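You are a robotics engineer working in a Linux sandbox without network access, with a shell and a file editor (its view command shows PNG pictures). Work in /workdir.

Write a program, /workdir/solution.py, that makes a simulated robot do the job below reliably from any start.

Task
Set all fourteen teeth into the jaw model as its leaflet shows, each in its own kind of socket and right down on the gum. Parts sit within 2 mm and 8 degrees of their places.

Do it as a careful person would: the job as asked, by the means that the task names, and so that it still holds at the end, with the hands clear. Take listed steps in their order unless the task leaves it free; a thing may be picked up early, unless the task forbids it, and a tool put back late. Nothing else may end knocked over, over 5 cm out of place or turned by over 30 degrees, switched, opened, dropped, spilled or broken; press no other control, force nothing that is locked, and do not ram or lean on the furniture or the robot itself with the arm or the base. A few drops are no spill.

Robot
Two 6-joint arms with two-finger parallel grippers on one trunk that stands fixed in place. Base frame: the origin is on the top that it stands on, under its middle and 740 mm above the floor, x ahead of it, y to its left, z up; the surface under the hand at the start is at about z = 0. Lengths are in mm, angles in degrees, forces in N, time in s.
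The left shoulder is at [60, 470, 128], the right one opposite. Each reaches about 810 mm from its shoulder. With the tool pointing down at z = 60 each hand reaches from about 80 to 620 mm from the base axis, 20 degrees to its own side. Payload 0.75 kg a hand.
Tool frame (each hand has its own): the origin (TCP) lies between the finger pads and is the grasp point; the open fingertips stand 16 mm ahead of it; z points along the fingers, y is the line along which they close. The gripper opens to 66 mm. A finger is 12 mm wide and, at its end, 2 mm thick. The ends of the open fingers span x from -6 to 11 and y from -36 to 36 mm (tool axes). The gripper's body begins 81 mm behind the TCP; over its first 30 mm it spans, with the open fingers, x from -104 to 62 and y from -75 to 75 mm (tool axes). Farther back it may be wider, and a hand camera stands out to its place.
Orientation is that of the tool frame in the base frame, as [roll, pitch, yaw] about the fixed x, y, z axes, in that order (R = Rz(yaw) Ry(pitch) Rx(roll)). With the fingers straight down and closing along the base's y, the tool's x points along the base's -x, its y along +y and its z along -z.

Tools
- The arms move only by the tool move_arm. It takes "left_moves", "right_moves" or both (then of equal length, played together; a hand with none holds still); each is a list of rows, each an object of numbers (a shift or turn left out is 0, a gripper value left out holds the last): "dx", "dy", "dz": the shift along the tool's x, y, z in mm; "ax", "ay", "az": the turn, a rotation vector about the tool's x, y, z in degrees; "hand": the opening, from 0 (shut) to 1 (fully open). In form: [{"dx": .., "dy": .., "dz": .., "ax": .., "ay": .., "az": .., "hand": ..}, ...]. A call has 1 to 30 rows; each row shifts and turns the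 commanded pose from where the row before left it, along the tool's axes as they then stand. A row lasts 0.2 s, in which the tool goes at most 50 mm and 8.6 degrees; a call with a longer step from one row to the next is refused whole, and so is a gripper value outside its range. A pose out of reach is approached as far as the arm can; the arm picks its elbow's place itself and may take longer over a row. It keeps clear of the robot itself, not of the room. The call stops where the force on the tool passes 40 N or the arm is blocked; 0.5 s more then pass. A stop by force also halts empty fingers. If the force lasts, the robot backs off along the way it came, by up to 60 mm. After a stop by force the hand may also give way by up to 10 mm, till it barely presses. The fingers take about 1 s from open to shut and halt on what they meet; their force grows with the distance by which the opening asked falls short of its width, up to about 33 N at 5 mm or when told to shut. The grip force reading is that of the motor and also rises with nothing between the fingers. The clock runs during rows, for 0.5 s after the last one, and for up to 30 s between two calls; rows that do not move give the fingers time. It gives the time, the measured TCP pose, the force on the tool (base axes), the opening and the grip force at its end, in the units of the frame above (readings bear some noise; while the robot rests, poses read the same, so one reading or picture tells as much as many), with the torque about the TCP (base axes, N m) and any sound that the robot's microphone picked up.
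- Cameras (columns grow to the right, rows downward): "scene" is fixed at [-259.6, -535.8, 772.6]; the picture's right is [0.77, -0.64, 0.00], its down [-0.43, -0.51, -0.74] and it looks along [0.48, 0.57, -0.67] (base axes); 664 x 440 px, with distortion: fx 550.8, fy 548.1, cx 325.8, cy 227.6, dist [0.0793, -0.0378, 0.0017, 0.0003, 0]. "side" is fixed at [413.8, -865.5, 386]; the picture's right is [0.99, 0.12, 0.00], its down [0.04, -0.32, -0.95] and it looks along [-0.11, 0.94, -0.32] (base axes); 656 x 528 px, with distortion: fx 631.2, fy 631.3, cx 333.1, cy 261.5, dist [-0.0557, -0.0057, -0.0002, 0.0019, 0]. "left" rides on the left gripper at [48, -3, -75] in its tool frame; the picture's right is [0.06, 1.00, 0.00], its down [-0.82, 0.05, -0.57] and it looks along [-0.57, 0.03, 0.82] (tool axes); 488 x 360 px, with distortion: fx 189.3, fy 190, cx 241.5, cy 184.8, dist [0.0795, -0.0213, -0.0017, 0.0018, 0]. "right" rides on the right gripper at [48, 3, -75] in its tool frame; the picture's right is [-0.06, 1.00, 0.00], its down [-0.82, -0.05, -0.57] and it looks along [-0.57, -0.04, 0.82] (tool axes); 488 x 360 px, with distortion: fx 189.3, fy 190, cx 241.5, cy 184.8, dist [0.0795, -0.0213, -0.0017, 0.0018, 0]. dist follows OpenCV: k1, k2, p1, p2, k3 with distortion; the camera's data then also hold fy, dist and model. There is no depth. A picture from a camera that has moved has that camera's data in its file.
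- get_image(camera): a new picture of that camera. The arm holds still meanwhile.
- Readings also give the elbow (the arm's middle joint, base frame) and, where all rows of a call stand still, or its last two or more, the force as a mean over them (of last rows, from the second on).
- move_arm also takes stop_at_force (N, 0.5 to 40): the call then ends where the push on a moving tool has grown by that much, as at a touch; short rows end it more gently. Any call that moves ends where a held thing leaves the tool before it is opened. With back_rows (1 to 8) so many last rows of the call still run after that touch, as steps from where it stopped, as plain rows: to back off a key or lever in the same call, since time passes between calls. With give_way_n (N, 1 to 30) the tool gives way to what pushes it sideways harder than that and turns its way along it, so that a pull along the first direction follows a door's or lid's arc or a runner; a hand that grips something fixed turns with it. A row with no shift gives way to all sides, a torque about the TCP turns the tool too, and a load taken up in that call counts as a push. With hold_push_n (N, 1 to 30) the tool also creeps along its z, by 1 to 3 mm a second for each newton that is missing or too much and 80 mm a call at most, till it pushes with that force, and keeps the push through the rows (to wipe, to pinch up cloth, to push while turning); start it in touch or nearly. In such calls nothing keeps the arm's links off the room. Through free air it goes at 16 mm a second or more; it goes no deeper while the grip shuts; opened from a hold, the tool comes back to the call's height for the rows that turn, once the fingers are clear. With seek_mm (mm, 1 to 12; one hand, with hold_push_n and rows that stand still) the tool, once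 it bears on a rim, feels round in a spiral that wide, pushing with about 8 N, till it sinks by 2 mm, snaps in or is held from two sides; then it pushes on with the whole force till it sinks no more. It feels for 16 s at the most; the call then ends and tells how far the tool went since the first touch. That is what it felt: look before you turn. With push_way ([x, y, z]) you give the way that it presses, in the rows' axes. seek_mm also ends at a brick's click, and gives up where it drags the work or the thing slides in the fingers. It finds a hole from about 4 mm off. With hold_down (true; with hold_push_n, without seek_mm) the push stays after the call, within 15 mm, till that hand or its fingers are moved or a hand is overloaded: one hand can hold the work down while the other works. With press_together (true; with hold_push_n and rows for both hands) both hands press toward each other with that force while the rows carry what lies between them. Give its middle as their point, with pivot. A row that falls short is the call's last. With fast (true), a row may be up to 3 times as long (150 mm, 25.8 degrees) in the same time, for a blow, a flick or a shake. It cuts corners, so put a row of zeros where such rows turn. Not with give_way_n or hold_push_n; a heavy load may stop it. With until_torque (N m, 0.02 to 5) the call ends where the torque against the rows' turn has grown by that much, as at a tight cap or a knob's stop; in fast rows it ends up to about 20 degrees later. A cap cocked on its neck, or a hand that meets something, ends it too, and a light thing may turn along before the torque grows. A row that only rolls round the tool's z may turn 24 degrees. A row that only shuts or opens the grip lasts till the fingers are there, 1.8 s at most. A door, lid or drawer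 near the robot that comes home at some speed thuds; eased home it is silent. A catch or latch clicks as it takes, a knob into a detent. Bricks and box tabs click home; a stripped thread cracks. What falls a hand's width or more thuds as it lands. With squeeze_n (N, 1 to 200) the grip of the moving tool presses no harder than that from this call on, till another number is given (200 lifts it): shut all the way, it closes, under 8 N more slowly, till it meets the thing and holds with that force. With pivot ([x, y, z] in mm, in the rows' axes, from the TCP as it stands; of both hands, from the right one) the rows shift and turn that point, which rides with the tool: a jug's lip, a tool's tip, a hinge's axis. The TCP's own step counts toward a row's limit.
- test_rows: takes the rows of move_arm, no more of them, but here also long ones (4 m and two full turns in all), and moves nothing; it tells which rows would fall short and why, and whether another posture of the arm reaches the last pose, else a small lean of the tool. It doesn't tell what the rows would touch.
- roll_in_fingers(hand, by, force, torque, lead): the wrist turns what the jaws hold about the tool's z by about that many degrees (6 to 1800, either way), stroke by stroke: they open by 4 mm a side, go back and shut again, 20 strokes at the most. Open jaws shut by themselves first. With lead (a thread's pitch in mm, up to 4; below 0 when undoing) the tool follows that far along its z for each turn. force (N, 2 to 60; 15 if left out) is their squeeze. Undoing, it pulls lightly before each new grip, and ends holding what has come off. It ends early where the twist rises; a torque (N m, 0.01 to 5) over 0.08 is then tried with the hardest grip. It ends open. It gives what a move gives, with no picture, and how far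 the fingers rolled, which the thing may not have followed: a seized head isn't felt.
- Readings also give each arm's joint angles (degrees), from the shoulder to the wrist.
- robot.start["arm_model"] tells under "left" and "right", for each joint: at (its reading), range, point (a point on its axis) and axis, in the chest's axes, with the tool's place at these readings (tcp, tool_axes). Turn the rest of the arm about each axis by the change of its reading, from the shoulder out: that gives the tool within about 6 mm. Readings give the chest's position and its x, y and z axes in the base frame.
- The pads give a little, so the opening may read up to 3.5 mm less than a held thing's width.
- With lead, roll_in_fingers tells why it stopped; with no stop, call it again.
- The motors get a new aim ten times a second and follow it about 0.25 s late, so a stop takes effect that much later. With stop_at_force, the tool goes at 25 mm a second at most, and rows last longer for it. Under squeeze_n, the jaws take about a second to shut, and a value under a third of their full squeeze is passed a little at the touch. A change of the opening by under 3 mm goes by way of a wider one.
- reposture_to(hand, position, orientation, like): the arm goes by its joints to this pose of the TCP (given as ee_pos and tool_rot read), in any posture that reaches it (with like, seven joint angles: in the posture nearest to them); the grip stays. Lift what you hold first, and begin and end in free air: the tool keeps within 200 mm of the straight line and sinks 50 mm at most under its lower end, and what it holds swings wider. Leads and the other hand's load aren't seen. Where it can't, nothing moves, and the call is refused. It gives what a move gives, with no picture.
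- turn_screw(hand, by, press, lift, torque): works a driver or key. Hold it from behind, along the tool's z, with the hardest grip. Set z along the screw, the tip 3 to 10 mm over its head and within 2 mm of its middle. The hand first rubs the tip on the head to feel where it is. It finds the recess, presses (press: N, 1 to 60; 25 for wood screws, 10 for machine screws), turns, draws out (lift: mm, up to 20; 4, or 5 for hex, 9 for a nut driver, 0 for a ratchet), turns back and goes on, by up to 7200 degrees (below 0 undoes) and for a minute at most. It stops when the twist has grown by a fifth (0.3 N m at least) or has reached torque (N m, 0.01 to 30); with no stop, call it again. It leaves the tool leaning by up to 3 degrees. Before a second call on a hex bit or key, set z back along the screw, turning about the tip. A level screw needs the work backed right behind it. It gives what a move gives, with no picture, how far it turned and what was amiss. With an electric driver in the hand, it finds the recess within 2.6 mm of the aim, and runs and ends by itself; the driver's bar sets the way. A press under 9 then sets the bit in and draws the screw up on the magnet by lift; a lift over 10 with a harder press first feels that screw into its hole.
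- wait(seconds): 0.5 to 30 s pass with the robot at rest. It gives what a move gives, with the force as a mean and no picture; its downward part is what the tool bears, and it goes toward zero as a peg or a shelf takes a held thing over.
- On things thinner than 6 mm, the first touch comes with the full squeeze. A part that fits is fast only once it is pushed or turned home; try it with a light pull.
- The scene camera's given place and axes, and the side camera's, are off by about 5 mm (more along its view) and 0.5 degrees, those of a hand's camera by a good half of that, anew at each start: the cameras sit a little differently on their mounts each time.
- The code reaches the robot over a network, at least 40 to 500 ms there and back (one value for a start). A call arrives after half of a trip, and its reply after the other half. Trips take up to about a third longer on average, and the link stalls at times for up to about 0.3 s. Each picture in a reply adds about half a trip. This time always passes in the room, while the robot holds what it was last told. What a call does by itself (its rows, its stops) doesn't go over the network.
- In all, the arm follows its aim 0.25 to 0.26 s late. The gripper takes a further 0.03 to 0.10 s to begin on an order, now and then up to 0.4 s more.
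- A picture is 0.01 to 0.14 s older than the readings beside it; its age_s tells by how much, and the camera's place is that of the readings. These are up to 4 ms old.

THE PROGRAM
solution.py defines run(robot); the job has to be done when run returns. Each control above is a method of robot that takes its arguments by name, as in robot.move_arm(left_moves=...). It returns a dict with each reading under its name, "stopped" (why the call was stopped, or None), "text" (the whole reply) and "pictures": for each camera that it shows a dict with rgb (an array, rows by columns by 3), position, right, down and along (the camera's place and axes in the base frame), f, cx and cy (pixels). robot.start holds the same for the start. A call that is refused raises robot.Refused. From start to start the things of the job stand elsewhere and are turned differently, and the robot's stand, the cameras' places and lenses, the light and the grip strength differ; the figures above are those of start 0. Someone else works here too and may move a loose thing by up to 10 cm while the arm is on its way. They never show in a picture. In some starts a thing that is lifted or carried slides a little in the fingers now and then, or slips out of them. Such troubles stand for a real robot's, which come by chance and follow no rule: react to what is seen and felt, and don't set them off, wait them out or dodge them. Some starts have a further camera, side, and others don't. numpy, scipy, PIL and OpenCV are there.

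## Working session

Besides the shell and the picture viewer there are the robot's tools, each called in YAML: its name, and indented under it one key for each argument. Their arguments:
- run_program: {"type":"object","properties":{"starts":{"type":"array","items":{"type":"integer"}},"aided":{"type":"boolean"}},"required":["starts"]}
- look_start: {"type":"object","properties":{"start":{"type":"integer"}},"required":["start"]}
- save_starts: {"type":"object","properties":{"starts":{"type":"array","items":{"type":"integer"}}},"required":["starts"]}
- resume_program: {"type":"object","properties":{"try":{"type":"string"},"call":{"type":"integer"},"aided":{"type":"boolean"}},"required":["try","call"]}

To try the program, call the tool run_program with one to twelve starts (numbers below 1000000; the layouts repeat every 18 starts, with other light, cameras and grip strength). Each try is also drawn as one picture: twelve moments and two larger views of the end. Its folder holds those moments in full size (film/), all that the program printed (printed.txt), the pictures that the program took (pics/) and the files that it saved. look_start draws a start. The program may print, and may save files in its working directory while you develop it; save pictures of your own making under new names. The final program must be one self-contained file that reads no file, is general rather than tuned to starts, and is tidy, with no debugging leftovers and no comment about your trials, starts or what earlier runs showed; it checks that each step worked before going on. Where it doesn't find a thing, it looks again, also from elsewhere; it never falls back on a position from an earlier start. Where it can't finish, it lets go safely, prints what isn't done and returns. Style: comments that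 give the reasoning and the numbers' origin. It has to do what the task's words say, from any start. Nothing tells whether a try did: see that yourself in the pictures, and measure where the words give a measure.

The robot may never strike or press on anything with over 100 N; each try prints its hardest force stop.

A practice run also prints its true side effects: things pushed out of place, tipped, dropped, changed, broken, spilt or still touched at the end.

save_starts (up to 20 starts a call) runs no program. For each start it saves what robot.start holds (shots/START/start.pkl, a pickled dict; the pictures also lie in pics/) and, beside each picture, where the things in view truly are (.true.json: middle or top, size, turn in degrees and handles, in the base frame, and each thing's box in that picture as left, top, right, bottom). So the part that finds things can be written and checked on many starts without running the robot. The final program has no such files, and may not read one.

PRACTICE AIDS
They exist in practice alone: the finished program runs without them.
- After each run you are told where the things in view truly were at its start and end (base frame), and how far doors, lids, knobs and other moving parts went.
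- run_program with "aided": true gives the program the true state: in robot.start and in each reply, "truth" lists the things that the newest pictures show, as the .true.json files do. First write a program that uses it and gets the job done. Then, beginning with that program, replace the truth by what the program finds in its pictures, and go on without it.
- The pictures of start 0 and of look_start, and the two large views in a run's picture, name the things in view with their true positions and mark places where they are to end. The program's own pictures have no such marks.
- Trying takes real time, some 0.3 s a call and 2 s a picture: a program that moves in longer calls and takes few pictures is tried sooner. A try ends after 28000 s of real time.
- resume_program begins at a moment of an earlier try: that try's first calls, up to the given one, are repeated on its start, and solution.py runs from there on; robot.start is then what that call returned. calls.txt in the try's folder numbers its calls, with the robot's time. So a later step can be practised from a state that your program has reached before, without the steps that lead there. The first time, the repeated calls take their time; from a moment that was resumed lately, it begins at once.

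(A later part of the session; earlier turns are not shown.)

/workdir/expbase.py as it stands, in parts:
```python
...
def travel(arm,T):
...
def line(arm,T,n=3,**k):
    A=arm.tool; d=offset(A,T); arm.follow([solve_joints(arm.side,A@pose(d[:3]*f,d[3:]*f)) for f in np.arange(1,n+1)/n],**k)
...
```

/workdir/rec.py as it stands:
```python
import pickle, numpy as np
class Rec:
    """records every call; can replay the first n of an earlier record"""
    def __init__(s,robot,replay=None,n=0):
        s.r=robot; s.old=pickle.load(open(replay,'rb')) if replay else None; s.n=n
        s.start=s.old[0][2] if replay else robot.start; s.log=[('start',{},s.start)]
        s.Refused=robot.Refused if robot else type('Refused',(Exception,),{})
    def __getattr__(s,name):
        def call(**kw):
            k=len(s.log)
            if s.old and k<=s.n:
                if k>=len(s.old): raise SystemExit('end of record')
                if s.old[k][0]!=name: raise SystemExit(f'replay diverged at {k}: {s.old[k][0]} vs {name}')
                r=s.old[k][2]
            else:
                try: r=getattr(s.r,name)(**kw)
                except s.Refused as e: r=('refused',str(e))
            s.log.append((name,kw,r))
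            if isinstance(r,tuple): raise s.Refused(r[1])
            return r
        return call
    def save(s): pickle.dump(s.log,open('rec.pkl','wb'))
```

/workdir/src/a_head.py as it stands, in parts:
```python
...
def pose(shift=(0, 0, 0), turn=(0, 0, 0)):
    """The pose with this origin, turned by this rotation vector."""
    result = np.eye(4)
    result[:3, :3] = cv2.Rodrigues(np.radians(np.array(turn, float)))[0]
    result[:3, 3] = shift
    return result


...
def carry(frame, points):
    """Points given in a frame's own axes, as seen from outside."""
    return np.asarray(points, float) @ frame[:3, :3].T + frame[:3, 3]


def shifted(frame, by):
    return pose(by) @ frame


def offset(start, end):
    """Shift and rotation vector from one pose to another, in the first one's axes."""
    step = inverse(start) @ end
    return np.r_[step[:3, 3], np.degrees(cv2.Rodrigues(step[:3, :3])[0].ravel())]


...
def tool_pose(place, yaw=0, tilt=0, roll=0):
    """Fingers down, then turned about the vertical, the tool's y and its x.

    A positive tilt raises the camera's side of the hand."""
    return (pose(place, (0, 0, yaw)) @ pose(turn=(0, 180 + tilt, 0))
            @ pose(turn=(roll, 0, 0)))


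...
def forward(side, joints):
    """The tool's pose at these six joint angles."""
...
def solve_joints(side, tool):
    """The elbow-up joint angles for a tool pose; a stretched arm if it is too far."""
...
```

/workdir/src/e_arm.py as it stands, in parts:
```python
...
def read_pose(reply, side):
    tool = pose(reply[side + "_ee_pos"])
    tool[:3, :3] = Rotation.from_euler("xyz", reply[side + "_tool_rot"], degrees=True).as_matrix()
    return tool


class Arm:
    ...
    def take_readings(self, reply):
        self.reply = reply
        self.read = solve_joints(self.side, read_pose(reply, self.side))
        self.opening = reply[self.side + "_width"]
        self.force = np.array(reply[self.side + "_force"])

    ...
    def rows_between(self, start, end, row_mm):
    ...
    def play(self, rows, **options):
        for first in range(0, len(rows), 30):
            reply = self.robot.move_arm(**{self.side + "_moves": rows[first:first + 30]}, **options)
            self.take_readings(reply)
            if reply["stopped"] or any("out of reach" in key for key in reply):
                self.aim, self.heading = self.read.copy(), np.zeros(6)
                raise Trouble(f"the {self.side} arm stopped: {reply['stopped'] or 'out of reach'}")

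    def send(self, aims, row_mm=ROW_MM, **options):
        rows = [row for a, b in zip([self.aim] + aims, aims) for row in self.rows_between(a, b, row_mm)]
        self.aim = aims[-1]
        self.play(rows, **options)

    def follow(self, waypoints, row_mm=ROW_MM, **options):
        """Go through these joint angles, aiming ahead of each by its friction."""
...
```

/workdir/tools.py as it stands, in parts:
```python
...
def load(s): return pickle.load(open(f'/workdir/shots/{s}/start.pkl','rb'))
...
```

```bash
cd /workdir; cat > an1.py <<'E'
from expbase import *
import sys
def series(path):
    L=pickle.load(open(path,'rb')); st=L[0][2]; cmd={s:read_pose(st,s) for s in SHOULDER}; out={s:[] for s in SHOULDER}
    for i,(n,kw,r) in enumerate(L[1:],1):
        if n!='move_arm': continue
        for s in SHOULDER:
            if s+'_moves' in kw:
                qs=[]
                for row in kw[s+'_moves']: cmd[s]=cmd[s]@pose([row.get(k,0) for k in('dx','dy','dz')],[row.get(k,0) for k in('ax','ay','az')]); qs.append(solve_joints(s,cmd[s]))
                out[s].append(dict(i=i,aim=qs[-1],aims=np.array(qs),read=solve_joints(s,read_pose(r,s)),t=r['time_s'],n=len(qs),ja=np.array(r[s+'_joint angles'])[[0,1,3,4,5,6]],F=r[s+'_force']))
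    return out
if __name__=='__main__':
  o=series('runs/008_start4/rec.pkl')['left']
  f=lambda v:' '.join(f'{x:6.2f}' for x in v)
  for a,b in list(zip(o,o[1:]))[9:62]: print(b['i'],'%2d'%b['n'],'dA',f(np.clip(b['aim']-a['aim'],-99,99)),'| dR',f(np.clip(b['read']-a['read'],-99,99)),'| lead',f(b['aim']-b['read']))
  print(o[20]['read'],o[20]['ja'])
E
python3 an1.py
```

```text
23 23 dA  90.55 -81.81  74.16 -38.21  -3.53 -44.11 | dR  91.15 -81.65  73.89 -39.44  -3.25 -43.13 | lead  -0.67   0.09  -0.40   0.97   0.31  -1.21
40  1 dA   0.00   0.00   0.00   0.00   0.00   0.00 | dR   0.11  -0.29   0.36  -0.10  -0.06  -0.08 | lead  -0.78   0.39  -0.75   1.06   0.36  -1.13
41 25 dA -39.10  30.75  -5.74   2.52 -23.90  99.00 | dR -39.38  30.52  -5.55   3.02 -24.04  99.00 | lead  -0.50   0.62  -0.94   0.57   0.50  -0.46
42  4 dA   0.84   2.26   4.92  -1.70  -6.51   0.07 | dR   0.22   2.39   3.79  -1.15  -6.11  -0.18 | lead   0.13   0.49   0.19   0.02   0.09  -0.21
44  3 dA   0.88   0.49   2.02  -0.30  -2.20  -0.78 | dR   0.79   0.76   2.00  -0.58  -2.59  -0.90 | lead   0.21   0.22   0.20   0.29   0.48  -0.09
45  2 dA   0.08  -1.37   0.01   0.87   1.09   1.32 | dR   0.21  -0.36   0.04   0.84   0.96   1.30 | lead   0.09  -0.79   0.17   0.33   0.61  -0.08
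46  2 dA  -0.41   0.09  -0.03  -1.17  -1.27  -1.18 | dR   0.08  -0.06  -0.02  -1.35  -1.08  -0.42 | lead  -0.40  -0.65   0.15   0.50   0.41  -0.84
47  2 dA  -0.20   1.25  -0.01   1.38   1.20  -0.16 | dR  -0.62   0.18  -0.01   1.31   1.04  -0.60 | lead   0.02   0.42   0.15   0.57   0.57  -0.40
48  5 dA   0.70   3.57   2.39  -1.16  -7.23   1.09 | dR   0.67   3.75   1.95  -0.87  -6.39   1.10 | lead   0.05   0.24   0.59   0.29  -0.27  -0.41
49  2 dA  -0.53  -1.28   0.44   0.91  -0.14  -1.21 | dR  -0.40  -0.25   0.88   0.79  -0.92  -1.38 | lead  -0.08  -0.79   0.15   0.41   0.51  -0.24
50  2 dA   0.43   0.07  -1.24  -1.08   1.48   1.37 | dR   0.25  -0.15  -0.26  -1.03   0.83   1.50 | lead   0.09  -0.57  -0.82   0.37   1.15  -0.37
51  2 dA  -0.38   1.32  -0.18   1.16  -0.05  -1.33 | dR  -0.27   0.29  -0.37   1.15   0.59  -1.23 | lead  -0.03   0.45  -0.63   0.38   0.51  -0.47
53  1 dA   0.00   0.00   0.00   0.00   0.00   0.00 | dR  -0.07   0.10  -0.22   0.01   0.12  -0.17 | lead   0.04   0.35  -0.41   0.37   0.39  -0.29
55  7 dA   0.00 -10.15  -8.76  -0.03  17.80   0.07 | dR  -0.06  -9.08  -8.60   0.12  17.59  -0.18 | lead   0.10  -0.71  -0.56   0.22   0.60  -0.05
56  8 dA -23.03  36.67 -46.67  -0.92  10.15 -38.68 | dR -23.06  35.64 -46.92  -0.66  10.49 -38.56 | lead   0.13   0.32  -0.31  -0.04   0.27  -0.17
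57  3 dA   0.03   0.96   3.68   0.94  -4.68  -0.12 | dR  -0.05   1.19   2.31   0.83  -3.87  -0.41 | lead   0.22   0.09   1.05   0.07  -0.54   0.13
59  3 dA   0.75   0.31   1.57  -2.02  -1.37  -0.03 | dR   0.74   0.37   1.65  -1.73  -1.52   0.16 | lead   0.23   0.04   0.98  -0.22  -0.39  -0.06
60  2 dA  -0.55  -0.05  -0.87   0.91   0.85  -0.19 | dR  -0.11   0.02  -0.01   0.74   0.13  -0.02 | lead  -0.21  -0.03   0.12  -0.06   0.33  -0.24
61  2 dA  -0.16  -0.07  -0.06  -1.03   0.02  -0.18 | dR  -0.12   0.04  -0.06  -0.90   0.28  -0.08 | lead  -0.25  -0.14   0.12  -0.19   0.07  -0.34
62  3 dA  -0.04  -1.21  -0.00   1.06  -0.95  -0.10 | dR  -0.06  -0.02   0.07   0.88  -0.64  -0.38 | lead  -0.23  -1.33   0.04  -0.01  -0.24  -0.05
64  3 dA   0.42   1.67   0.03  -1.25   0.03  -0.24 | dR   0.09  -0.02   0.05  -0.92  -0.31   0.05 | lead   0.10   0.37   0.02  -0.35   0.10  -0.34
65  2 dA   0.05   0.60  -0.02   0.87   1.04  -0.29 | dR   0.07   0.61   0.02   0.47   0.91  -0.45 | lead   0.08   0.35  -0.01   0.05   0.24  -0.18
66  2 dA  -0.02  -0.02  -0.04  -0.80  -1.27   0.76 | dR   0.00   0.11   0.01  -0.27  -1.18   0.50 | lead   0.06   0.23  -0.06  -0.47   0.15   0.08
67  2 dA  -0.02  -1.22  -0.04   0.67   1.31  -0.94 | dR   0.12  -0.01  -0.01  -0.05   0.90  -0.28 | lead  -0.08  -0.98  -0.09   0.24   0.56  -0.58
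68  2 dA  -0.14   0.20   0.45   0.11  -1.08  -0.04 | dR  -0.15  -0.04   0.62   0.45  -1.10  -0.24 | lead  -0.07  -0.73  -0.26  -0.09   0.59  -0.38
69  1 dA  -0.00   0.25   0.38  -0.00  -0.63   0.01 | dR  -0.04  -0.03   0.03   0.10  -0.04  -0.07 | lead  -0.03  -0.45   0.08  -0.19  -0.00  -0.30
70  1 dA  -0.00   0.26   0.36  -0.00  -0.62   0.01 | dR  -0.15   0.03   0.05   0.03  -0.53  -0.05 | lead   0.12  -0.22   0.39  -0.23  -0.09  -0.24
71  1 dA  -0.00   0.27   0.35  -0.00  -0.62   0.01 | dR  -0.00  -0.01   0.26  -0.11  -0.20   0.14 | lead   0.12   0.06   0.49  -0.13  -0.51  -0.37
72  1 dA  -0.00   0.28   0.34  -0.00  -0.62   0.01 | dR  -0.04   0.04   0.60   0.04  -0.77   0.08 | lead   0.16   0.30   0.23  -0.17  -0.36  -0.44
73  1 dA  -0.00   0.28   0.33  -0.00  -0.61   0.01 | dR  -0.03   0.21   0.14   0.04  -0.27  -0.02 | lead   0.18   0.37   0.41  -0.22  -0.71  -0.40
74  1 dA  -0.00   0.29   0.32  -0.00  -0.61   0.01 | dR   0.01   0.33   0.41  -0.01  -0.74   0.05 | lead   0.17   0.33   0.31  -0.21  -0.57  -0.43
76  1 dA  -0.25  -1.30  -0.40   0.45   1.14  -0.15 | dR  -0.06   0.00  -0.01   0.15   0.05  -0.31 | lead  -0.02  -0.98  -0.08   0.10   0.51  -0.27
77  1 dA   0.00   0.00   0.00   0.00   0.00   0.00 | dR  -0.01  -0.08   0.10   0.28   0.09   0.00 | lead  -0.01  -0.90  -0.18  -0.18   0.43  -0.27
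78  6 dA   0.00  -2.80  -5.28   0.01   8.07  -0.05 | dR   0.07  -2.55  -4.61   0.08   7.92  -0.24 | lead  -0.08  -1.15  -0.85  -0.25   0.58  -0.08
80  1 dA   0.00   0.00   0.00   0.00   0.00   0.00 | dR  -0.01  -0.12  -0.03  -0.04   0.06  -0.01 | lead  -0.07  -1.02  -0.82  -0.21   0.52  -0.07
81  8 dA  -7.71 -42.38  55.69   0.27 -14.15 -19.59 | dR  -7.41 -42.71  54.61   0.41 -14.40 -19.32 | lead  -0.37  -0.69   0.27  -0.35   0.76  -0.34
82  4 dA  -0.02   4.83   4.07  -0.14  -6.24  -0.27 | dR   0.10   3.48   4.47  -0.26  -6.15  -0.04 | lead  -0.49   0.65  -0.13  -0.23   0.67  -0.58
84  2 dA  -0.91   1.01   1.22   0.32  -2.64  -1.50 | dR  -0.85   1.08   1.20   0.36  -2.53  -1.58 | lead  -0.55   0.59  -0.11  -0.27   0.56  -0.49
85  4 dA  -0.05   3.97   2.65  -0.02  -6.77   0.06 | dR  -0.21   4.08   2.52  -0.04  -6.60   0.07 | lead  -0.39   0.49   0.02  -0.26   0.38  -0.51
86  2 dA   0.44  -1.21   0.13   0.02  -0.18  -0.01 | dR   0.32  -0.30   0.23   0.27  -0.44  -0.35 | lead  -0.27  -0.42  -0.07  -0.51   0.65  -0.17
87  2 dA  -0.44   1.29  -0.90  -0.85   0.97   0.94 | dR  -0.19   0.50  -0.22  -0.54   0.54   0.78 | lead  -0.52   0.37  -0.75  -0.82   1.07  -0.01
88  2 dA   0.30  -1.41   0.93   0.89  -0.98  -1.04 | dR   0.11  -0.13   0.08   0.55  -0.67  -0.95 | lead  -0.34  -0.91   0.10  -0.47   0.76  -0.09
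90  1 dA   0.00   0.00   0.00   0.00   0.00   0.00 | dR   0.19  -0.16   0.05  -0.16  -0.08   0.40 | lead  -0.53  -0.75   0.05  -0.32   0.85  -0.49
92  7 dA   0.00 -10.01 -10.28  -0.06  20.19   0.11 | dR   0.16 -10.39  -9.19  -0.10  20.10   0.10 | lead  -0.69  -0.37  -1.04  -0.28   0.94  -0.48
93 25 dA   2.37  43.97 -52.55  -0.82   9.78 -99.00 | dR   1.60  42.90 -52.58  -0.76  10.41 -99.00 | lead   0.08   0.71  -1.02  -0.34   0.31  -0.55
94  3 dA   0.77   1.06   3.40   1.14  -4.99  -0.07 | dR   0.94   1.20   2.49   0.71  -4.79  -0.29 | lead  -0.09   0.56  -0.11   0.10   0.11  -0.32
96  4 dA  -0.45   1.51  -1.27  -0.99   1.55  -0.17 | dR  -0.31   1.29  -0.32  -0.34   0.80  -0.38 | lead  -0.24   0.78  -1.06  -0.55   0.86  -0.11
97  2 dA   0.42   0.22  -0.16  -0.04   0.05   0.81 | dR   0.05   0.62  -0.72  -0.22   0.42   0.61 | lead   0.13   0.39  -0.50  -0.37   0.48   0.08
98  2 dA   0.08  -1.50   1.37   0.77  -1.07  -1.00 | dR   0.13   0.02   0.50   0.62  -0.53  -0.43 | lead   0.08  -1.13   0.36  -0.22  -0.06  -0.49
99  2 dA  -0.33  -0.42   0.06  -1.05   0.86   0.03 | dR  -0.03  -0.26   0.41  -0.85   0.21  -0.47 | lead  -0.21  -1.30   0.02  -0.43   0.59   0.01
101  3 dA  -0.09   1.89  -1.50   1.24   0.11   0.03 | dR  -0.01   0.29  -0.78   1.06   0.04   0.26 | lead  -0.29   0.30  -0.70  -0.25   0.66  -0.22
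102  2 dA  -0.08   0.50   0.88  -1.02   0.07  -0.23 | dR  -0.02   0.66   0.02  -0.97   0.29  -0.01 | lead  -0.35   0.15   0.16  -0.30   0.44  -0.44
103  2 dA  -0.06  -1.26   0.06   1.15  -0.92  -0.22 | dR  -0.25  -0.12   0.16   0.75  -0.63  -0.48 | lead  -0.16  -0.99   0.06   0.10   0.15  -0.18
[-33.82  -1.14 131.22  -2.95  48.58 154.31] [  33.9   -1.1  131.1    2.8   48.6 -154.2]
```

```bash
cd /workdir; cat > /tmp/a5.py <<'E'
import sys; sys.path.insert(0,'/workdir')
from expbase import *
L=pickle.load(open('/workdir/runs/005_start4/log.pkl','rb')); f=lambda v:' '.join(f'{x:6.2f}' for x in v); pa=None
print(len(L))
for e in L[1:60]:
    if e['kind']!='move': continue
    h=e['h']; a=solve_joints(h,e['cmd']); r=solve_joints(h,read_pose(e['r'],h))
    if pa is not None: print(h[0],len(e['rows']),f(np.clip(a-pa,-99,99)),'|',f(np.clip(r-pr,-99,99)))
    pa,pr=a,r
E
python3 /tmp/a5.py
```

```text
243
r 6  79.26  54.43 -37.39  -0.00 -17.05  79.26 |  79.51  53.74 -37.74   0.01 -15.82  79.37
r 1   0.10   0.00  -0.00   0.00   0.00  -0.00 |   0.02   0.02   0.04  -0.09  -0.12   0.15
r 1   0.10  -0.00   0.00  -0.00   0.00   0.00 |  -0.01   0.07  -0.08   0.05  -0.08  -0.02
r 1   0.10   0.00  -0.00  -0.00   0.00  -0.00 |   0.01   0.00   0.04  -0.00  -0.04   0.01
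r 1   0.10  -0.00   0.00   0.00   0.00   0.00 |   0.00   0.01   0.01  -0.00  -0.02   0.00
r 1   0.10   0.00   0.00   0.00   0.00   0.00 |   0.20   0.10   0.04  -0.05  -0.05   0.12
r 1   0.10   0.00  -0.00   0.00   0.00   0.00 |   0.10   0.00   0.01  -0.00  -0.02  -0.00
r 1   0.10   0.00   0.00  -0.00   0.00   0.00 |   0.07   0.04  -0.01  -0.00  -0.03  -0.03
r 1  -0.10   0.00   0.00   0.00  -0.00   0.00 |   0.02   0.01  -0.01  -0.00   0.00   0.02
r 1  -0.10  -0.00   0.00  -0.00   0.00  -0.00 |  -0.00   0.01   0.01   0.00  -0.02  -0.10
r 1  -0.10   0.00   0.00  -0.00   0.00   0.00 |  -0.03   0.01   0.01   0.00  -0.01  -0.03
r 1  -0.10   0.00  -0.00  -0.00   0.00  -0.00 |  -0.29   0.02   0.06   0.14  -0.12  -0.03
r 1  -0.10  -0.00   0.00   0.00   0.00   0.00 |  -0.01  -0.01   0.04  -0.00  -0.03  -0.01
r 1  -0.10   0.00  -0.00   0.00   0.00  -0.00 |  -0.13   0.04   0.00   0.04   0.10  -0.04
r 1  -0.10   0.00   0.00  -0.00   0.00   0.00 |  -0.08  -0.01   0.04  -0.00  -0.03  -0.08
r 1  -0.10  -0.00   0.00  -0.00  -0.00  -0.00 |  -0.14  -0.01  -0.01  -0.00   0.02  -0.14
r 1  -0.10   0.00  -0.00   0.00   0.00   0.00 |  -0.00   0.00  -0.00   0.00   0.00   0.10
r 1  -0.10   0.00   0.00  -0.00   0.00   0.00 |  -0.16   0.01  -0.01   0.14  -0.03  -0.10
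r 1  -0.10   0.00   0.00   0.00  -0.00   0.00 |  -0.07   0.00  -0.00  -0.00   0.00   0.03
r 1  -0.10   0.00   0.00  -0.00   0.00   0.00 |  -0.09   0.02  -0.03  -0.00   0.01   0.01
r 1   0.10   0.00   0.00   0.00   0.00   0.00 |  -0.01   0.02  -0.01   0.00  -0.01  -0.01
r 1   0.10   0.00   0.00  -0.00   0.00  -0.00 |   0.00   0.00   0.00   0.00   0.00   0.00
r 1   0.10   0.00   0.00   0.00   0.00   0.00 |   0.00  -0.01  -0.01  -0.00   0.02   0.10
r 1   0.10  -0.00   0.00  -0.00  -0.00   0.00 |   0.00   0.00   0.00   0.00   0.00   0.00
r 1   0.10   0.00  -0.00   0.00   0.00   0.00 |   0.19   0.00   0.04  -0.14  -0.01   0.03
r 1  -0.00   0.10   0.00   0.00   0.00  -0.00 |   0.22  -0.03   0.04  -0.00  -0.02  -0.08
r 1  -0.00   0.10  -0.00   0.00   0.00  -0.00 |  -0.03  -0.03   0.06   0.05  -0.12  -0.04
r 1  -0.00   0.10   0.00   0.00   0.00  -0.00 |  -0.01  -0.02   0.03   0.00  -0.01  -0.01
r 1  -0.00   0.10   0.00   0.00   0.00  -0.00 |   0.02   0.06  -0.08  -0.05   0.10   0.04
r 1  -0.00   0.10  -0.00   0.00   0.00  -0.00 |  -0.01  -0.00   0.05  -0.00  -0.04  -0.01
r 1  -0.00   0.10   0.00   0.00   0.00  -0.00 |   0.02   0.03  -0.02   0.00  -0.02   0.02
r 1  -0.00   0.10   0.00   0.00   0.00  -0.00 |  -0.02  -0.00   0.14   0.05  -0.23  -0.03
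r 1   0.00  -0.10   0.00  -0.00  -0.00   0.00 |  -0.00   0.09   0.04  -0.05  -0.04   0.01
r 1   0.00  -0.10   0.00  -0.00  -0.00   0.00 |   0.00   0.00   0.00   0.00   0.00   0.00
r 1   0.00  -0.10   0.00  -0.00  -0.00   0.00 |  -0.02   0.08  -0.11   0.04   0.17  -0.03
r 1   0.00  -0.10   0.00  -0.00  -0.00   0.00 |   0.02  -0.01   0.03  -0.05   0.06   0.04
r 1   0.00  -0.10  -0.00  -0.00  -0.00   0.00 |   0.00  -0.01  -0.01   0.00   0.02  -0.00
r 1   0.00  -0.10   0.00  -0.00  -0.00   0.00 |  -0.03  -0.06   0.13   0.04   0.06  -0.04
r 1   0.00  -0.10  -0.00  -0.00  -0.00   0.00 |  -0.00   0.02  -0.05  -0.00   0.03  -0.00
r 1   0.00  -0.10   0.00  -0.00   0.00   0.00 |   0.00   0.00   0.00   0.00   0.00   0.00
r 1   0.00  -0.10   0.00  -0.00   0.00   0.00 |   0.00  -0.02  -0.03   0.00   0.05  -0.00
r 1   0.00  -0.10   0.00  -0.00   0.00   0.00 |   0.00   0.00  -0.02   0.05  -0.06  -0.01
r 1   0.00  -0.10  -0.00  -0.00   0.00   0.00 |   0.03   0.00  -0.04   0.00   0.04   0.03
r 1   0.00  -0.10   0.00  -0.00   0.00   0.00 |   0.01   0.01  -0.04   0.00   0.03   0.01
r 1  -0.00   0.10   0.00   0.00  -0.00  -0.00 |  -0.01   0.00  -0.03   0.00   0.02   0.09
r 1  -0.00   0.10   0.00   0.00  -0.00  -0.00 |  -0.02  -0.05   0.06   0.05  -0.09  -0.03
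r 1  -0.00   0.10   0.00   0.00  -0.00  -0.00 |   0.00  -0.01  -0.01   0.00   0.02  -0.00
r 1  -0.00   0.10   0.00   0.00  -0.00  -0.00 |  -0.01   0.01  -0.02  -0.00   0.01  -0.01
r 1  -0.00   0.10  -0.00   0.00  -0.00  -0.00 |   0.01   0.01  -0.04   0.00   0.03   0.01
r 1   0.00   0.00   0.10   0.00   0.00  -0.00 |   0.01   0.02   0.02  -0.04  -0.17   0.02
r 1   0.00   0.00   0.10   0.00   0.00  -0.00 |   0.01   0.02  -0.02   0.00  -0.01   0.01
r 1   0.00   0.00   0.10   0.00   0.00  -0.00 |   0.00  -0.04   0.09  -0.02   0.18   0.01
r 1   0.00   0.00   0.10   0.00   0.00  -0.00 |   0.00   0.00   0.00   0.00   0.00   0.00
r 1   0.00   0.00   0.10   0.00   0.00  -0.00 |   0.01   0.04  -0.01  -0.05   0.05   0.02
r 1   0.00   0.00   0.10   0.00   0.00  -0.00 |  -0.04  -0.00   0.17   0.09  -0.11  -0.17
r 1   0.00   0.00   0.10   0.00   0.00  -0.00 |   0.01  -0.05   0.09   0.00  -0.05   0.11
r 1  -0.00  -0.00  -0.10  -0.00  -0.00   0.00 |  -0.03   0.03  -0.00   0.04   0.11  -0.04
r 1  -0.00  -0.00  -0.10  -0.00  -0.00   0.00 |   0.03   0.03  -0.05  -0.05   0.10   0.04
```

```bash
cd /workdir; cat > solution.py <<'E'
import sys; sys.path.insert(0,'/workdir')
from expbase import *
def run(robot):
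    robot=Rec(robot)
    try: go(robot)
    finally: robot.save()
TIP=np.array([2.5,0,35])
def jac(a,q):
    T=forward(a.side,q); J=[]
    for e in np.eye(6):
        U=forward(a.side,q+.01*e); J.append(np.r_[carry(U,TIP)-carry(T,TIP),T[:3,:3]@offset(T,U)[3:]]/.01)
    return np.array(J).T
def go(robot):
    rng=np.random.default_rng(int(abs(robot.start['left_ee_pos'][0])*10))
    arms={s:Arm(robot,s) for s in SHOULDER}; park={s:tool_pose((230,480 if s=='left' else -480,200)) for s in arms}
    for s,a in arms.items():
        T=a.tool; T[:2,3]+=(SHOULDER[s][:2]-T[:2,3])*.1; a.follow([solve_joints(s,T),solve_joints(s,park[s])])
    SL=np.array([.2,1.1,.8,.2,.35,.3])
    for s,a in arms.items():
        sg=1 if s=='left' else -1
        for p in((330,sg*70,125),(260,sg*20,125)):
            T=tool_pose(p,-sg*50+rng.uniform(-60,60),rng.uniform(-10,10)); travel(a,shifted(T,(0,0,20))); line(a,T,row_mm=15); q0=a.read.copy(); P0=carry(a.tool,TIP); print('posture',q0)
            head=a.heading.copy()
            for k in range(6):
                goal=P0+np.r_[rng.uniform(-2.5,2.5,2),0]; o=[]
                for it in range(4):
                    J=jac(a,a.read); e=goal-carry(a.tool,TIP); d=np.zeros(6); d[3:5]=np.linalg.solve(J[:2,3:5],e[:2])
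                    h=np.sign(d)*(np.abs(d)>.04); kick=np.where((h!=0)&(h!=head),h*SL,0); head=np.where(h!=0,h,head)
                    rows=a.rows_between(a.aim,a.aim+d*(h!=0)+kick,10); a.aim=a.aim+d*(h!=0)+kick; a.play(rows); o.append((goal-carry(a.tool,TIP))[:2])
                print('  wrist',np.array(o).ravel(),(a.read-q0)[:3])
            for k in range(7):
                J=jac(a,a.read); goal=carry(a.tool,TIP)+[0,0,-3]; d=np.zeros(6); d[[1,3,4]]=np.linalg.solve(J[:3][:,[1,3,4]],[0,0,-3]); r0=a.read.copy()
                a.send([a.aim+d]); print('  down q2',goal-carry(a.tool,TIP),d,a.read-r0)
            base=a.aim.copy(); up=solve_joints(s,shifted(forward(s,base),(0,0,18)))
            for k in range(4):
                a.send([up,base],6); print('  cycle',carry(a.tool,TIP)-P0,a.aim-a.read)
            for k in range(3):
                w=np.array([.5,1.6,1.2,.8,.8,.8]); a.send([base+rng.normal(0,1,6)*[1,1,1,2,2,2]-[0,1.5,0,0,0,0]]+[base+w*f for f in(1,-.85,.72,-.6,.5,-.4,.3,-.2,.1,0)]); print('  dither',carry(a.tool,TIP)-P0,a.aim-a.read)
            line(a,shifted(a.tool,(0,0,30)))
        travel(a,park[s])
    a=arms['left']; T=tool_pose((300,300,150),20); travel(a,T); print('lead',a.aim-a.read)
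    T=tool_pose((300,300,135),20); r=robot.reposture_to(hand='left',position=[300,300,135],orientation=list(map(float,Rotation.from_matrix(T[:3,:3]).as_euler('xyz',degrees=True)))); a.take_readings(r); a.aim=solve_joints('left',T); print('repost',a.aim-a.read,r['text'][:700])
    a.send([solve_joints('left',shifted(T,(0,0,-15)))]); print(a.aim-a.read); a.send([solve_joints('left',shifted(T,(0,0,15)))]); print(a.aim-a.read)
E
```

```text
(no output)
```

run_program:
  starts: [4,9]

```text
start 4: the program ran to its end; ended at 223 s after 172 calls; force stops 0; side effects: none; picture: runs/009_start4/film.png
truly, at the start (base frame, mm): jaw model base middle [304.0, -8.0, 19.0], turned -92.0 degrees; incisor tooth middle [172.0, -168.0, 23.0], turned 146.0 degrees; incisor tooth middle [430.0, -104.0, 23.0], turned -112.0 degrees; canine tooth middle [246.0, -303.0, 25.0], turned 37.0 degrees; premolar tooth middle [169.0, 249.0, 21.0], turned -155.0 degrees; premolar tooth middle [461.0, 268.0, 21.0], turned 171.0 degrees; molar tooth middle [146.0, 52.0, 21.0], turned 160.0 degrees; molar tooth middle [302.0, 306.0, 21.0], turned 174.0 degrees; incisor tooth middle [328.0, -290.0, 23.0], turned 152.0 degrees; incisor tooth middle [367.0, 323.0, 23.0], turned 33.0 degrees; canine tooth middle [437.0, -161.0, 25.0], turned -62.0 degrees; premolar tooth middle [104.0, -41.0, 21.0], turned -8.0 degrees; premolar tooth middle [448.0, -24.0, 21.0], turned 169.0 degrees; molar tooth middle [468.0, -211.0, 21.0], turned -130.0 degrees; molar tooth middle [446.0, 139.0, 21.0], turned -156.0 degrees; tooth rack middle [310.0, -190.0, 11.0], turned -90.0 degrees
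truly, at the end (base frame, mm): jaw model base middle [304.0, -8.0, 19.0], turned -92.0 degrees; incisor tooth middle [172.0, -168.0, 23.0], turned 146.0 degrees; incisor tooth middle [430.0, -104.0, 23.0], turned -112.0 degrees; canine tooth middle [246.0, -303.0, 25.0], turned 37.0 degrees; premolar tooth middle [169.0, 249.0, 21.0], turned -155.0 degrees; premolar tooth middle [461.0, 268.0, 21.0], turned 171.0 degrees; molar tooth middle [146.0, 52.0, 21.0], turned 160.0 degrees; molar tooth middle [302.0, 306.0, 21.0], turned 174.0 degrees; incisor tooth middle [328.0, -290.0, 23.0], turned 152.0 degrees; incisor tooth middle [367.0, 323.0, 23.0], turned 33.0 degrees; canine tooth middle [437.0, -161.0, 25.0], turned -62.0 degrees; premolar tooth middle [104.0, -41.0, 21.0], turned -8.0 degrees; premolar tooth middle [448.0, -24.0, 21.0], turned 169.0 degrees; molar tooth middle [468.0, -211.0, 21.0], turned -130.0 degrees; molar tooth middle [446.0, 139.0, 21.0], turned -156.0 degrees; tooth rack middle [310.0, 210.0, 11.0], turned -90.0 degrees

  wrist [-0.26  1.29 -0.34  1.24 -0.06 -0.3  -0.6  -0.77] [-0.33 -0.05 -0.06]
  wrist [ 0.09  1.29 -0.54 -0.78  0.87  0.06 -0.34  0.51] [-0.31 -0.25  0.13]
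  wrist [-0.12 -0.79  0.39  1.24 -0.18  0.38  0.24  0.12] [-0.28 -0.33  0.2 ]
  wrist [-0.62 -1.15  0.95  1.79 -1.08 -0.67  0.59  0.28] [-0.3  -0.35  0.41]
  wrist [ 0.15 -0.4   0.25 -0.4   0.25 -0.3  -0.05 -0.1 ] [-0.34 -0.46  0.47]
  wrist [-0.76  0.14 -0.76  0.24  0.47  0.62  0.07 -0.87] [-0.37 -0.56  0.57]
  down q2 [-0.34 -0.58 -3.1 ] [ 0.    0.35  0.   -0.   -0.05  0.  ] [-0.01  0.02 -0.04 -0.01 -0.12 -0.01]
  down q2 [-0.82 -0.34 -2.9 ] [ 0.    0.35  0.   -0.   -0.05  0.  ] [-0.    0.02 -0.01 -0.15 -0.15  0.03]
  down q2 [ 0.48  0.45 -1.5 ] [ 0.    0.35  0.   -0.   -0.05  0.  ] [0.02 0.16 0.02 0.01 0.11 0.03]
  down q2 [-0.  -0.1 -3. ] [ 0.    0.35  0.   -0.   -0.06  0.  ] [ 0.    0.02 -0.03 -0.    0.01  0.  ]
  down q2 [-0.    0.09  1.1 ] [ 0.    0.35  0.   -0.   -0.06  0.  ] [ 0.02  0.55 -0.12 -0.05  0.07  0.04]
  down q2 [0.06 0.21 0.5 ] [ 0.    0.35  0.   -0.   -0.06  0.  ] [ 0.02  0.38  0.04 -0.05 -0.07  0.04]
  down q2 [0.22 0.13 0.4 ] [ 0.    0.35  0.   -0.   -0.07  0.  ] [ 0.01  0.44 -0.08  0.02  0.06  0.01]
  cycle [-0.96  4.33 -7.38] [-0.08  0.01  0.79  0.24 -0.51 -0.38]
  cycle [-1.14  4.07 -8.28] [-0.12 -0.02  0.67  0.31 -0.43 -0.43]
  cycle [ -1.85   2.34 -11.28] [-0.11 -0.1   0.23  0.28 -0.33 -0.43]
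  cycle [-1.27  3.4  -8.68] [-0.1  -0.01  0.58  0.3  -0.49 -0.41]
  dither [ -1.39   1.96 -13.98] [-0.03 -0.29  0.02  0.27 -0.07 -0.16]
  dither [ -1.39   0.97 -15.98] [-0.05 -0.42 -0.14  0.4  -0.06 -0.31]
  dither [ -1.21   1.23 -16.08] [-0.01 -0.43 -0.16  0.33  0.03 -0.16]
lead [-0.03  0.23 -0.19  0.33  0.   -0.31]
repost [ 0.04 -0.07 -0.    0.05 -0.2   0.02] time_s: 220.8
left_ee_pos: [299.2, 300.1, 134.6]
left_tool_rot: [179.8, -0.2, -160.0]
left_force: [0.4, -1.0, 2.3]
left_torque: [0.14, 0.11, -0.05]
left_width: 66.0
left_gripper_force: 0.1
left_joint angles: [35.4, -9.1, 0.0, 118.4, 0.1, 70.9, 55.4]
left_elbow: [69.0, 463.0, 433.9]
right_ee_pos: [226.9, -477.4, 200.1]
right_tool_rot: [178.9, 1.1, -179.5]
right_force: [4.6, -0.1, 1.8]
right_torque: [-0.09, -0.19, -0.01]
right_width: 66.0
right_gripper_force: 0.1
right_joint angles: [-3.9, -37.7, 0.0, 128.1, 1.1, 88.7, -4.5]
right_elbow: [-76.1, -461.0, 402.0]
chest position: [0.2, 0.2, 128.1]
chest axes: [[1.0, 0.0, 0.0], [0.0, 1.0, 0.0], [0.0, 0.0, 1.0]]
[-0.04  0.25 -0.39  0.05 -0.14 -0.06]
[-0.06 -0.49 -1.62  0.09  0.47  0.  ]

start 9: the program ran to its end; ended at 277 s after 172 calls; force stops 0; side effects: none; picture: runs/009_start9/film.png
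truly, at the start (base frame, mm): jaw model base middle [303.0, 22.0, 19.0], turned -90.0 degrees; incisor tooth middle [172.0, 19.0, 23.0], turned -64.0 degrees; incisor tooth middle [462.0, -275.0, 23.0], turned 54.0 degrees; canine tooth middle [265.0, -328.0, 25.0], turned -108.0 degrees; premolar tooth middle [148.0, 147.0, 21.0], turned 115.0 degrees; premolar tooth middle [441.0, -43.0, 21.0], turned -120.0 degrees; molar tooth middle [433.0, 78.0, 21.0], turned -152.0 degrees; molar tooth middle [151.0, -35.0, 21.0], turned -164.0 degrees; incisor tooth middle [274.0, -283.0, 23.0], turned 64.0 degrees; incisor tooth middle [458.0, 198.0, 23.0], turned -76.0 degrees; canine tooth middle [442.0, 9.0, 25.0], turned 147.0 degrees; premolar tooth middle [109.0, -187.0, 21.0], turned 98.0 degrees; premolar tooth middle [276.0, 324.0, 21.0], turned 77.0 degrees; molar tooth middle [445.0, -123.0, 21.0], turned 163.0 degrees; molar tooth middle [178.0, 333.0, 21.0], turned 115.0 degrees; tooth rack middle [310.0, -190.0, 11.0], turned -90.0 degrees
truly, at the end (base frame, mm): jaw model base middle [288.0, -5.0, 19.0], turned -89.0 degrees; incisor tooth middle [172.0, 19.0, 23.0], turned -64.0 degrees; incisor tooth middle [462.0, -275.0, 23.0], turned 54.0 degrees; canine tooth middle [265.0, -328.0, 25.0], turned -108.0 degrees; premolar tooth middle [148.0, 147.0, 21.0], turned 115.0 degrees; premolar tooth middle [441.0, -43.0, 21.0], turned -120.0 degrees; molar tooth middle [433.0, 78.0, 21.0], turned -152.0 degrees; molar tooth middle [151.0, -35.0, 21.0], turned -164.0 degrees; incisor tooth middle [274.0, -283.0, 23.0], turned 64.0 degrees; incisor tooth middle [458.0, 198.0, 23.0], turned -76.0 degrees; canine tooth middle [442.0, 9.0, 25.0], turned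 147.0 degrees; premolar tooth middle [109.0, -187.0, 21.0], turned 98.0 degrees; premolar tooth middle [276.0, 324.0, 21.0], turned 77.0 degrees; molar tooth middle [445.0, -123.0, 21.0], turned 163.0 degrees; molar tooth middle [178.0, 333.0, 21.0], turned 115.0 degrees; tooth rack middle [310.0, 210.0, 11.0], turned -90.0 degrees
.49  0.43 -1.58  0.99  0.06 -0.14  0.22 -0.13] [-0.14  0.36 -0.14]
  wrist [ 0.41  0.46  0.4   0.92  0.2   1.02  0.28 -0.77] [-0.09  0.44 -0.04]
  wrist [-1.26 -0.28  0.47  0.24  0.84  0.09 -1.36 -0.48] [-0.15  0.47  0.08]
  wrist [-0.15 -0.68  0.2  -0.31  0.28 -0.05  0.63  0.42] [-0.12  0.52  0.07]
  wrist [ 0.1   0.9   0.37  0.55 -0.5  -1.8  -0.33  0.37] [-0.15  0.47  0.19]
  wrist [ 0.95  2.09  0.3  -1.99 -1.44 -0.89  1.21  1.9 ] [-0.12  0.55  0.17]
  down q2 [-0.25 -0.57 -2.89] [ 0.    0.35  0.   -0.   -0.06  0.  ] [ 0.01  0.01 -0.01 -0.02 -0.15  0.01]
  down q2 [-0.24  0.01 -1.5 ] [ 0.    0.35  0.   -0.   -0.06  0.  ] [-0.06  0.12  0.09  0.08 -0.15 -0.06]
  down q2 [0.65 0.91 2.35] [ 0.    0.35  0.   -0.   -0.07  0.  ] [ 0.04  0.58  0.08 -0.04  0.06  0.07]
  down q2 [-0.27 -0.17 -0.72] [ 0.    0.35  0.   -0.   -0.08  0.  ] [-0.    0.34 -0.12 -0.04  0.    0.01]
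  down q2 [-0.1 -0.4 -1.7] [ 0.    0.35  0.   -0.   -0.08  0.  ] [ 0.01  0.13  0.02  0.   -0.16  0.01]
  down q2 [-0.64 -1.33 -0.38] [ 0.    0.35  0.   -0.   -0.08  0.  ] [-0.02  0.21  0.13  0.03 -0.57 -0.12]
  down q2 [0.8  1.48 2.13] [ 0.    0.35  0.   -0.   -0.08  0.  ] [ 0.02  0.6   0.01 -0.02  0.25  0.06]
  cycle [  1.56  -0.   -20.47] [-0.03  0.24  0.88  0.32 -0.41 -0.15]
  cycle [  1.51  -0.48 -21.56] [-0.    0.17  0.78  0.3  -0.38 -0.13]
  cycle [  1.56   0.2  -21.07] [-0.04  0.18  0.87  0.32 -0.34 -0.16]
  cycle [  1.56   0.2  -21.27] [-0.04  0.17  0.85  0.32 -0.31 -0.16]
  dither [  0.24  -2.47 -28.79] [-0.01 -0.43  0.35  0.23 -0.28 -0.28]
  dither [  1.11  -2.8  -30.76] [ 0.07 -0.72  0.46  0.28 -0.31 -0.21]
  dither [ -0.14  -2.17 -29.29] [-0.07 -0.47  0.32  0.24 -0.21 -0.14]
lead [-0.4   0.95 -1.01  0.37 -0.1  -0.65]
repost [ 0.26 -0.06 -0.   -0.24 -0.27  0.44] time_s: 274.5
left_ee_pos: [298.9, 300.1, 134.7]
left_tool_rot: [179.6, 0.0, -159.9]
left_force: [0.6, -0.7, 4.1]
left_torque: [0.18, 0.12, -0.02]
left_width: 66.0
left_gripper_force: 0.0
left_joint angles: [35.5, -9.1, 0.0, 118.4, -0.1, 71.1, 55.6]
left_elbow: [68.9, 463.1, 434.0]
right_ee_pos: [228.0, -477.5, 199.5]
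right_tool_rot: [178.8, 1.8, 180.0]
right_force: [3.5, -1.2, 2.4]
right_torque: [0.04, 0.14, 0.01]
right_width: 66.0
right_gripper_force: 0.0
right_joint angles: [-4.1, -38.0, 0.0, 128.4, 1.3, 87.9, -4.3]
right_elbow: [-77.1, -460.0, 400.9]
chest position: [0.0, -0.0, 127.9]
chest axes: [[1.0, 0.0, 0.0], [0.0, 1.0, 0.0], [0.0, 0.0, 1.0]]
[ 0.14 -0.08 -0.06 -0.16 -0.25  0.3 ]
[ 0.09 -1.   -0.96 -0.14  0.36  0.23]
```

```bash
cd /workdir; ls runs; head -44 runs/009_start4/printed.txt | cut -c1-170;  head -44 runs/009_start9/printed.txt | cut -c1-170
```

```text
002_start10
003_start0
004_start4
005_start4
006_start17
006_start2
006_start3
007_start1
007_start10
007_start12
007_start5
008_start4
009_start4
009_start9
posture [-55.39  24.52  75.56  -0.76  76.81  11.66]
  wrist [ 0.68 -0.19  0.43 -0.5  -0.7   0.25 -0.44  0.37] [0.17 0.18 0.29]
  wrist [-0.09 -0.84  0.98 -0.46 -0.74 -0.22 -0.28 -0.1 ] [0.19 0.14 0.49]
  wrist [ 0.62 -0.71  0.02  0.92 -0.19  0.08 -0.09  0.08] [0.17 0.29 0.43]
  wrist [-0.22  0.26 -0.2   0.    0.1   0.    0.23 -0.15] [0.14 0.29 0.42]
  wrist [ 1.63 -1.4  -0.14 -0.75 -0.33  0.39 -0.18  1.  ] [0.12 0.25 0.55]
  wrist [ 0.86 -0.78 -0.7   0.38 -0.8   0.48  0.42  1.17] [0.15 0.35 0.43]
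  down q2 [-0.41 -0.25 -2.9 ] [ 0.    0.36  0.   -0.   -0.07  0.  ] [-0.04 -0.02  0.06  0.21 -0.08 -0.19]
  down q2 [ 0.73 -0.43  0.79] [ 0.    0.36  0.   -0.   -0.07  0.  ] [ 0.    0.43  0.03 -0.1   0.07  0.03]
  down q2 [ 0.33 -0.64 -1.51] [ 0.    0.36  0.   -0.   -0.07  0.  ] [ 0.03  0.18  0.   -0.04  0.14  0.04]
  down q2 [ 0.16  1.02 -0.6 ] [ 0.    0.36  0.   -0.   -0.08  0.  ] [-0.04  0.27  0.03 -0.1  -0.28 -0.01]
  down q2 [ 0.68 -1.15  1.58] [ 0.    0.36  0.   -0.   -0.08  0.  ] [ 0.04  0.53  0.02 -0.06  0.18  0.05]
  down q2 [-0.28  0.34 -1.2 ] [ 0.    0.36  0.   -0.   -0.09  0.  ] [-0.01  0.25 -0.06  0.02 -0.09 -0.01]
  down q2 [ 0.65 -0.6   1.59] [ 0.    0.36  0.   -0.   -0.09  0.  ] [-0.01  0.38  0.28 -0.02 -0.24 -0.  ]
  cycle [ -0.44  -1.22 -20.25] [-0.03  0.05  1.21  0.11 -0.75  0.13]
  cycle [ -0.87  -0.66 -22.25] [-0.02  0.02  0.86  0.09 -0.48  0.14]
  cycle [ -0.99  -0.4  -22.65] [-0.01 -0.02  0.86  0.07 -0.52  0.15]
  cycle [ -0.77  -0.66 -22.05] [-0.03  0.02  0.91  0.09 -0.52  0.13]
  dither [ -2.15   1.03 -31.31] [ 0.14 -0.78  0.42 -0.22 -0.19  0.16]
  dither [ -1.25   1.7  -30.93] [-0.03 -0.42 -0.09 -0.13  0.36  0.06]
  dither [ -1.78   1.33 -29.63] [-0.01 -0.3  -0.05 -0.01  0.26 -0.05]
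posture [-63.47  34.97  58.4   -5.63  94.91 -33.16]
  wrist [ 0.38 -0.85 -0.1  -0.77  0.09  1.67 -0.57 -1.07] [0.02 0.19 0.21]
  wrist [ 0.03 -1.17  0.56  0.34 -0.29  1.75 -0.32 -0.94] [0.02 0.2  0.52]
  wrist [-0.4   0.65  0.51 -1.03 -0.08  0.06 -0.08  0.06] [0.03 0.23 0.55]
  wrist [ 1.62 -0.82 -0.5  -0.07 -0.84  0.69 -0.25  1.01] [0.03 0.26 0.35]
  wrist [-0.12 -0.08 -0.02 -0.08 -0.02 -0.08  0.04 -0.11] [0.   0.34 0.18]
  wrist [-0.02 -0.95  0.77  0.21  0.18  1.7  -0.62 -0.28] [0.02 0.31 0.35]
  down q2 [ 0.24 -1.07 -3.03] [ 0.    0.35  0.    0.   -0.06  0.  ] [ 0.    0.02 -0.    0.06  0.26  0.01]
  down q2 [ 0.02 -0.18 -0.62] [ 0.    0.35  0.    0.   -0.06  0.  ] [-0.01  0.14  0.22  0.03 -0.23  0.03]
  down q2 [ 0.21 -0.68  0.33] [ 0.    0.35  0.    0.   -0.07  0.  ] [-0.    0.41 -0.    0.04  0.1   0.04]
  down q2 [-0.43  0.45 -0.9 ] [ 0.    0.35  0.    0.   -0.07  0.  ] [-0.02  0.25 -0.04  0.08 -0.16  0.01]
  down q2 [ 0.25 -0.11  0.13] [ 0.    0.35  0.    0.   -0.07  0.  ] [ 0.01  0.47 -0.15 -0.06  0.12 -0.06]
  down q2 [ 0.29 -0.49  0.55] [ 0.    0.35  0.    0.   -0.08  0.  ] [-0.01  0.32  0.18  0.01 -0.13  0.05]
  down q2 [ 0.22 -0.14  0.05] [ 0.    0.35  0.    0.   -0.08  0.  ] [ 0.02  0.34  0.04 -0.07 -0.07  0.06]
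  cycle [  0.27   4.31 -21.16] [ 0.01  0.26  0.19 -0.3  -0.    0.05]
  cycle [  0.49   3.93 -20.68] [-0.01  0.31  0.22 -0.27  0.06  0.04]
  cycle [  0.27   4.41 -21.46] [ 0.    0.28  0.11 -0.3   0.07  0.04]
  cycle [  0.38   4.22 -21.26] [ 0.01  0.22  0.25 -0.32 -0.03 -0.05]
  dither [ -0.63   5.5  -23.89] [ 0.06  0.03 -0.   -0.35 -0.08 -0.05]
  dither [  1.67   3.1  -27.29] [-0.04 -0.87  0.95 -0.37 -0.14 -0.15]
  dither [ -0.64   6.99 -31.44] [-0.08 -0.72 -0.27 -0.2   0.09 -0.31]
posture [ 56.93  31.12  65.7   -3.5   89.49 -32.02]
  wrist [-0.45  0.17 -0.61  0.07  0.49  0.73  0.38 -0.45] [-0.16  0.02 -0.39]
posture [-53.84  22.01  79.71  -4.93  72.22  38.12]
  wrist [-0.22 -1.43 -1.21 -0.09  0.7  -0.45  0.7  -0.45] [ 0.21 -0.    0.5 ]
  wrist [-0.53 -0.34 -0.69  1.01  0.95  0.74  0.79 -1.56] [ 0.22 -0.05  0.6 ]
  wrist [-0.75  0.65  0.47 -0.63  0.27 -0.33  0.17 -0.17] [0.24 0.02 0.55]
  wrist [-0.75  1.42  0.23 -0.59  0.17  0.13  0.07  0.13] [0.22 0.06 0.58]
  wrist [-1.71  0.28  0.66 -0.55  0.13  0.18  0.2   0.18] [0.26 0.09 0.6 ]
  wrist [-1.08  0.08  1.38 -0.64 -0.42 -0.44 -0.72 -0.08] [0.25 0.14 0.58]
  down q2 [ 0.46  1.8  -3.22] [ 0.    0.36  0.   -0.   -0.07  0.  ] [ 0.01 -0.04  0.07 -0.41 -0.36  0.15]
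  down q2 [ 0.26 -0.02 -0.59] [ 0.    0.36  0.   -0.   -0.06  0.  ] [-0.04  0.24  0.07  0.04 -0.1  -0.03]
  down q2 [-0.5   0.56 -2.  ] [ 0.    0.36  0.   -0.   -0.07  0.  ] [ 0.04  0.13  0.   -0.07 -0.2   0.08]
  down q2 [ 0.74 -0.67  2.22] [ 0.    0.36  0.   -0.   -0.07  0.  ] [-0.04  0.61  0.    0.05  0.1  -0.01]
  down q2 [-0.74  0.34 -0.2 ] [ 0.    0.36  0.   -0.   -0.08  0.  ] [ 0.06  0.37 -0.05 -0.02 -0.18 -0.01]
  down q2 [ 0.26  0.04 -1.1 ] [ 0.    0.36  0.   -0.   -0.08  0.  ] [-0.02  0.18  0.08 -0.02 -0.12  0.01]
  down q2 [-0.08 -0.18 -0.39] [ 0.    0.36  0.   -0.   -0.08  0.  ] [ 0.01  0.39 -0.13  0.02  0.11  0.02]
  cycle [ -0.76  -0.61 -19.61] [ 0.    0.37  0.33 -0.12 -0.2  -0.06]
  cycle [ -0.95  -0.91 -19.71] [ 0.05  0.35  0.35 -0.13 -0.18  0.09]
  cycle [ -0.95  -0.41 -20.51] [ 0.02  0.39  0.12 -0.13  0.01  0.14]
  cycle [ -0.65  -0.71 -20.11] [ 0.01  0.33  0.31 -0.12 -0.12  0.04]
  dither [ -1.26   1.49 -28.02] [-0.06 -0.41 -0.01 -0.18 -0.03 -0.29]
  dither [ -2.78   2.11 -28.42] [ 0.02 -0.38 -0.13 -0.15 -0.22 -0.21]
  dither [ -1.34   1.33 -28.42] [ 0.01 -0.29 -0.28 -0.28  0.33 -0.2 ]
posture [-67.63  24.03  76.18   4.54  73.6  -36.87]
  wrist [ 0.4  -0.89  0.4  -0.89 -0.79  1.91 -0.21 -0.23] [0.01 0.09 0.46]
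  wrist [ 0.44 -1.56 -0.75  0.4   0.37  0.61  0.76 -0.89] [0.11 0.16 0.55]
  wrist [-1.38 -0.36  0.61 -1.17  0.83  0.8  -1.05  0.4 ] [0.1  0.18 0.55]
  wrist [ 0.32 -0.68  0.67  1.55 -0.33 -0.44 -0.33 -0.44] [0.14 0.21 0.56]
  wrist [-0.48 -0.02 -0.37  0.61  0.22 -0.19  1.39 -0.15] [0.12 0.24 0.61]
  wrist [-0.72 -0.99 -0.34  0.25  0.4   0.44  0.55  0.11] [0.19 0.28 0.8 ]
  down q2 [-1.78 -0.71 -3.31] [ 0.    0.35  0.    0.   -0.06  0.  ] [-0.01 -0.01 -0.02  0.53  0.03 -0.17]
  down q2 [-0.03 -0.42 -0.89] [ 0.    0.35  0.    0.   -0.06  0.  ] [ 0.04  0.19  0.09 -0.04 -0.06  0.03]
  down q2 [ 0.52 -0.28  1.32] [ 0.    0.35  0.    0.   -0.07  0.  ] [-0.04  0.49  0.02  0.   -0.01  0.02]
  down q2 [ 0.01 -0.18  1.21] [ 0.    0.35  0.    0.   -0.07  0.  ] [ 0.    0.55 -0.1   0.01  0.06 -0.03]
  down q2 [ 0.   0.1 -2.5] [ 0.    0.35  0.    0.   -0.08  0.  ] [-0.    0.04  0.03  0.   -0.07 -0.01]
  down q2 [ 0.21 -0.38  1.41] [ 0.    0.35  0.    0.   -0.08  0.  ] [-0.01  0.51 -0.    0.   -0.01  0.06]
  down q2 [-0.28  0.42 -0.6 ] [ 0.    0.35  0.    0.   -0.09  0.  ] [ 0.    0.32 -0.07  0.03 -0.12 -0.02]
  cycle [  1.15  -3.07 -21.23] [ 0.01  0.49  0.08 -0.45  0.01  0.23]
  cycle [  1.03  -2.99 -21.93] [ 0.03  0.38  0.14 -0.47 -0.07  0.15]
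  cycle [  0.78  -2.55 -22.34] [ 0.    0.39  0.04 -0.41 -0.06  0.12]
  cycle [  0.88  -2.75 -22.44] [ 0.    0.34  0.1  -0.41 -0.07  0.12]
  dither [ -0.03  -1.17 -30.25] [ 0.03 -0.36 -0.22 -0.41  0.09  0.21]
  dither [ -0.3   -0.65 -31.35] [ 0.01 -0.47 -0.24 -0.36  0.01  0.09]
  dither [  0.07  -0.57 -31.15] [-0.01 -0.3  -0.49 -0.41  0.31  0.19]
posture [ 54.96  24.07  76.02   1.77  76.63 -32.69]
  wrist [ 0.44  0.4  -0.38 -0.02 -0.02 -0.02  0.14  0.24] [-0.14  0.1   0.54]
```

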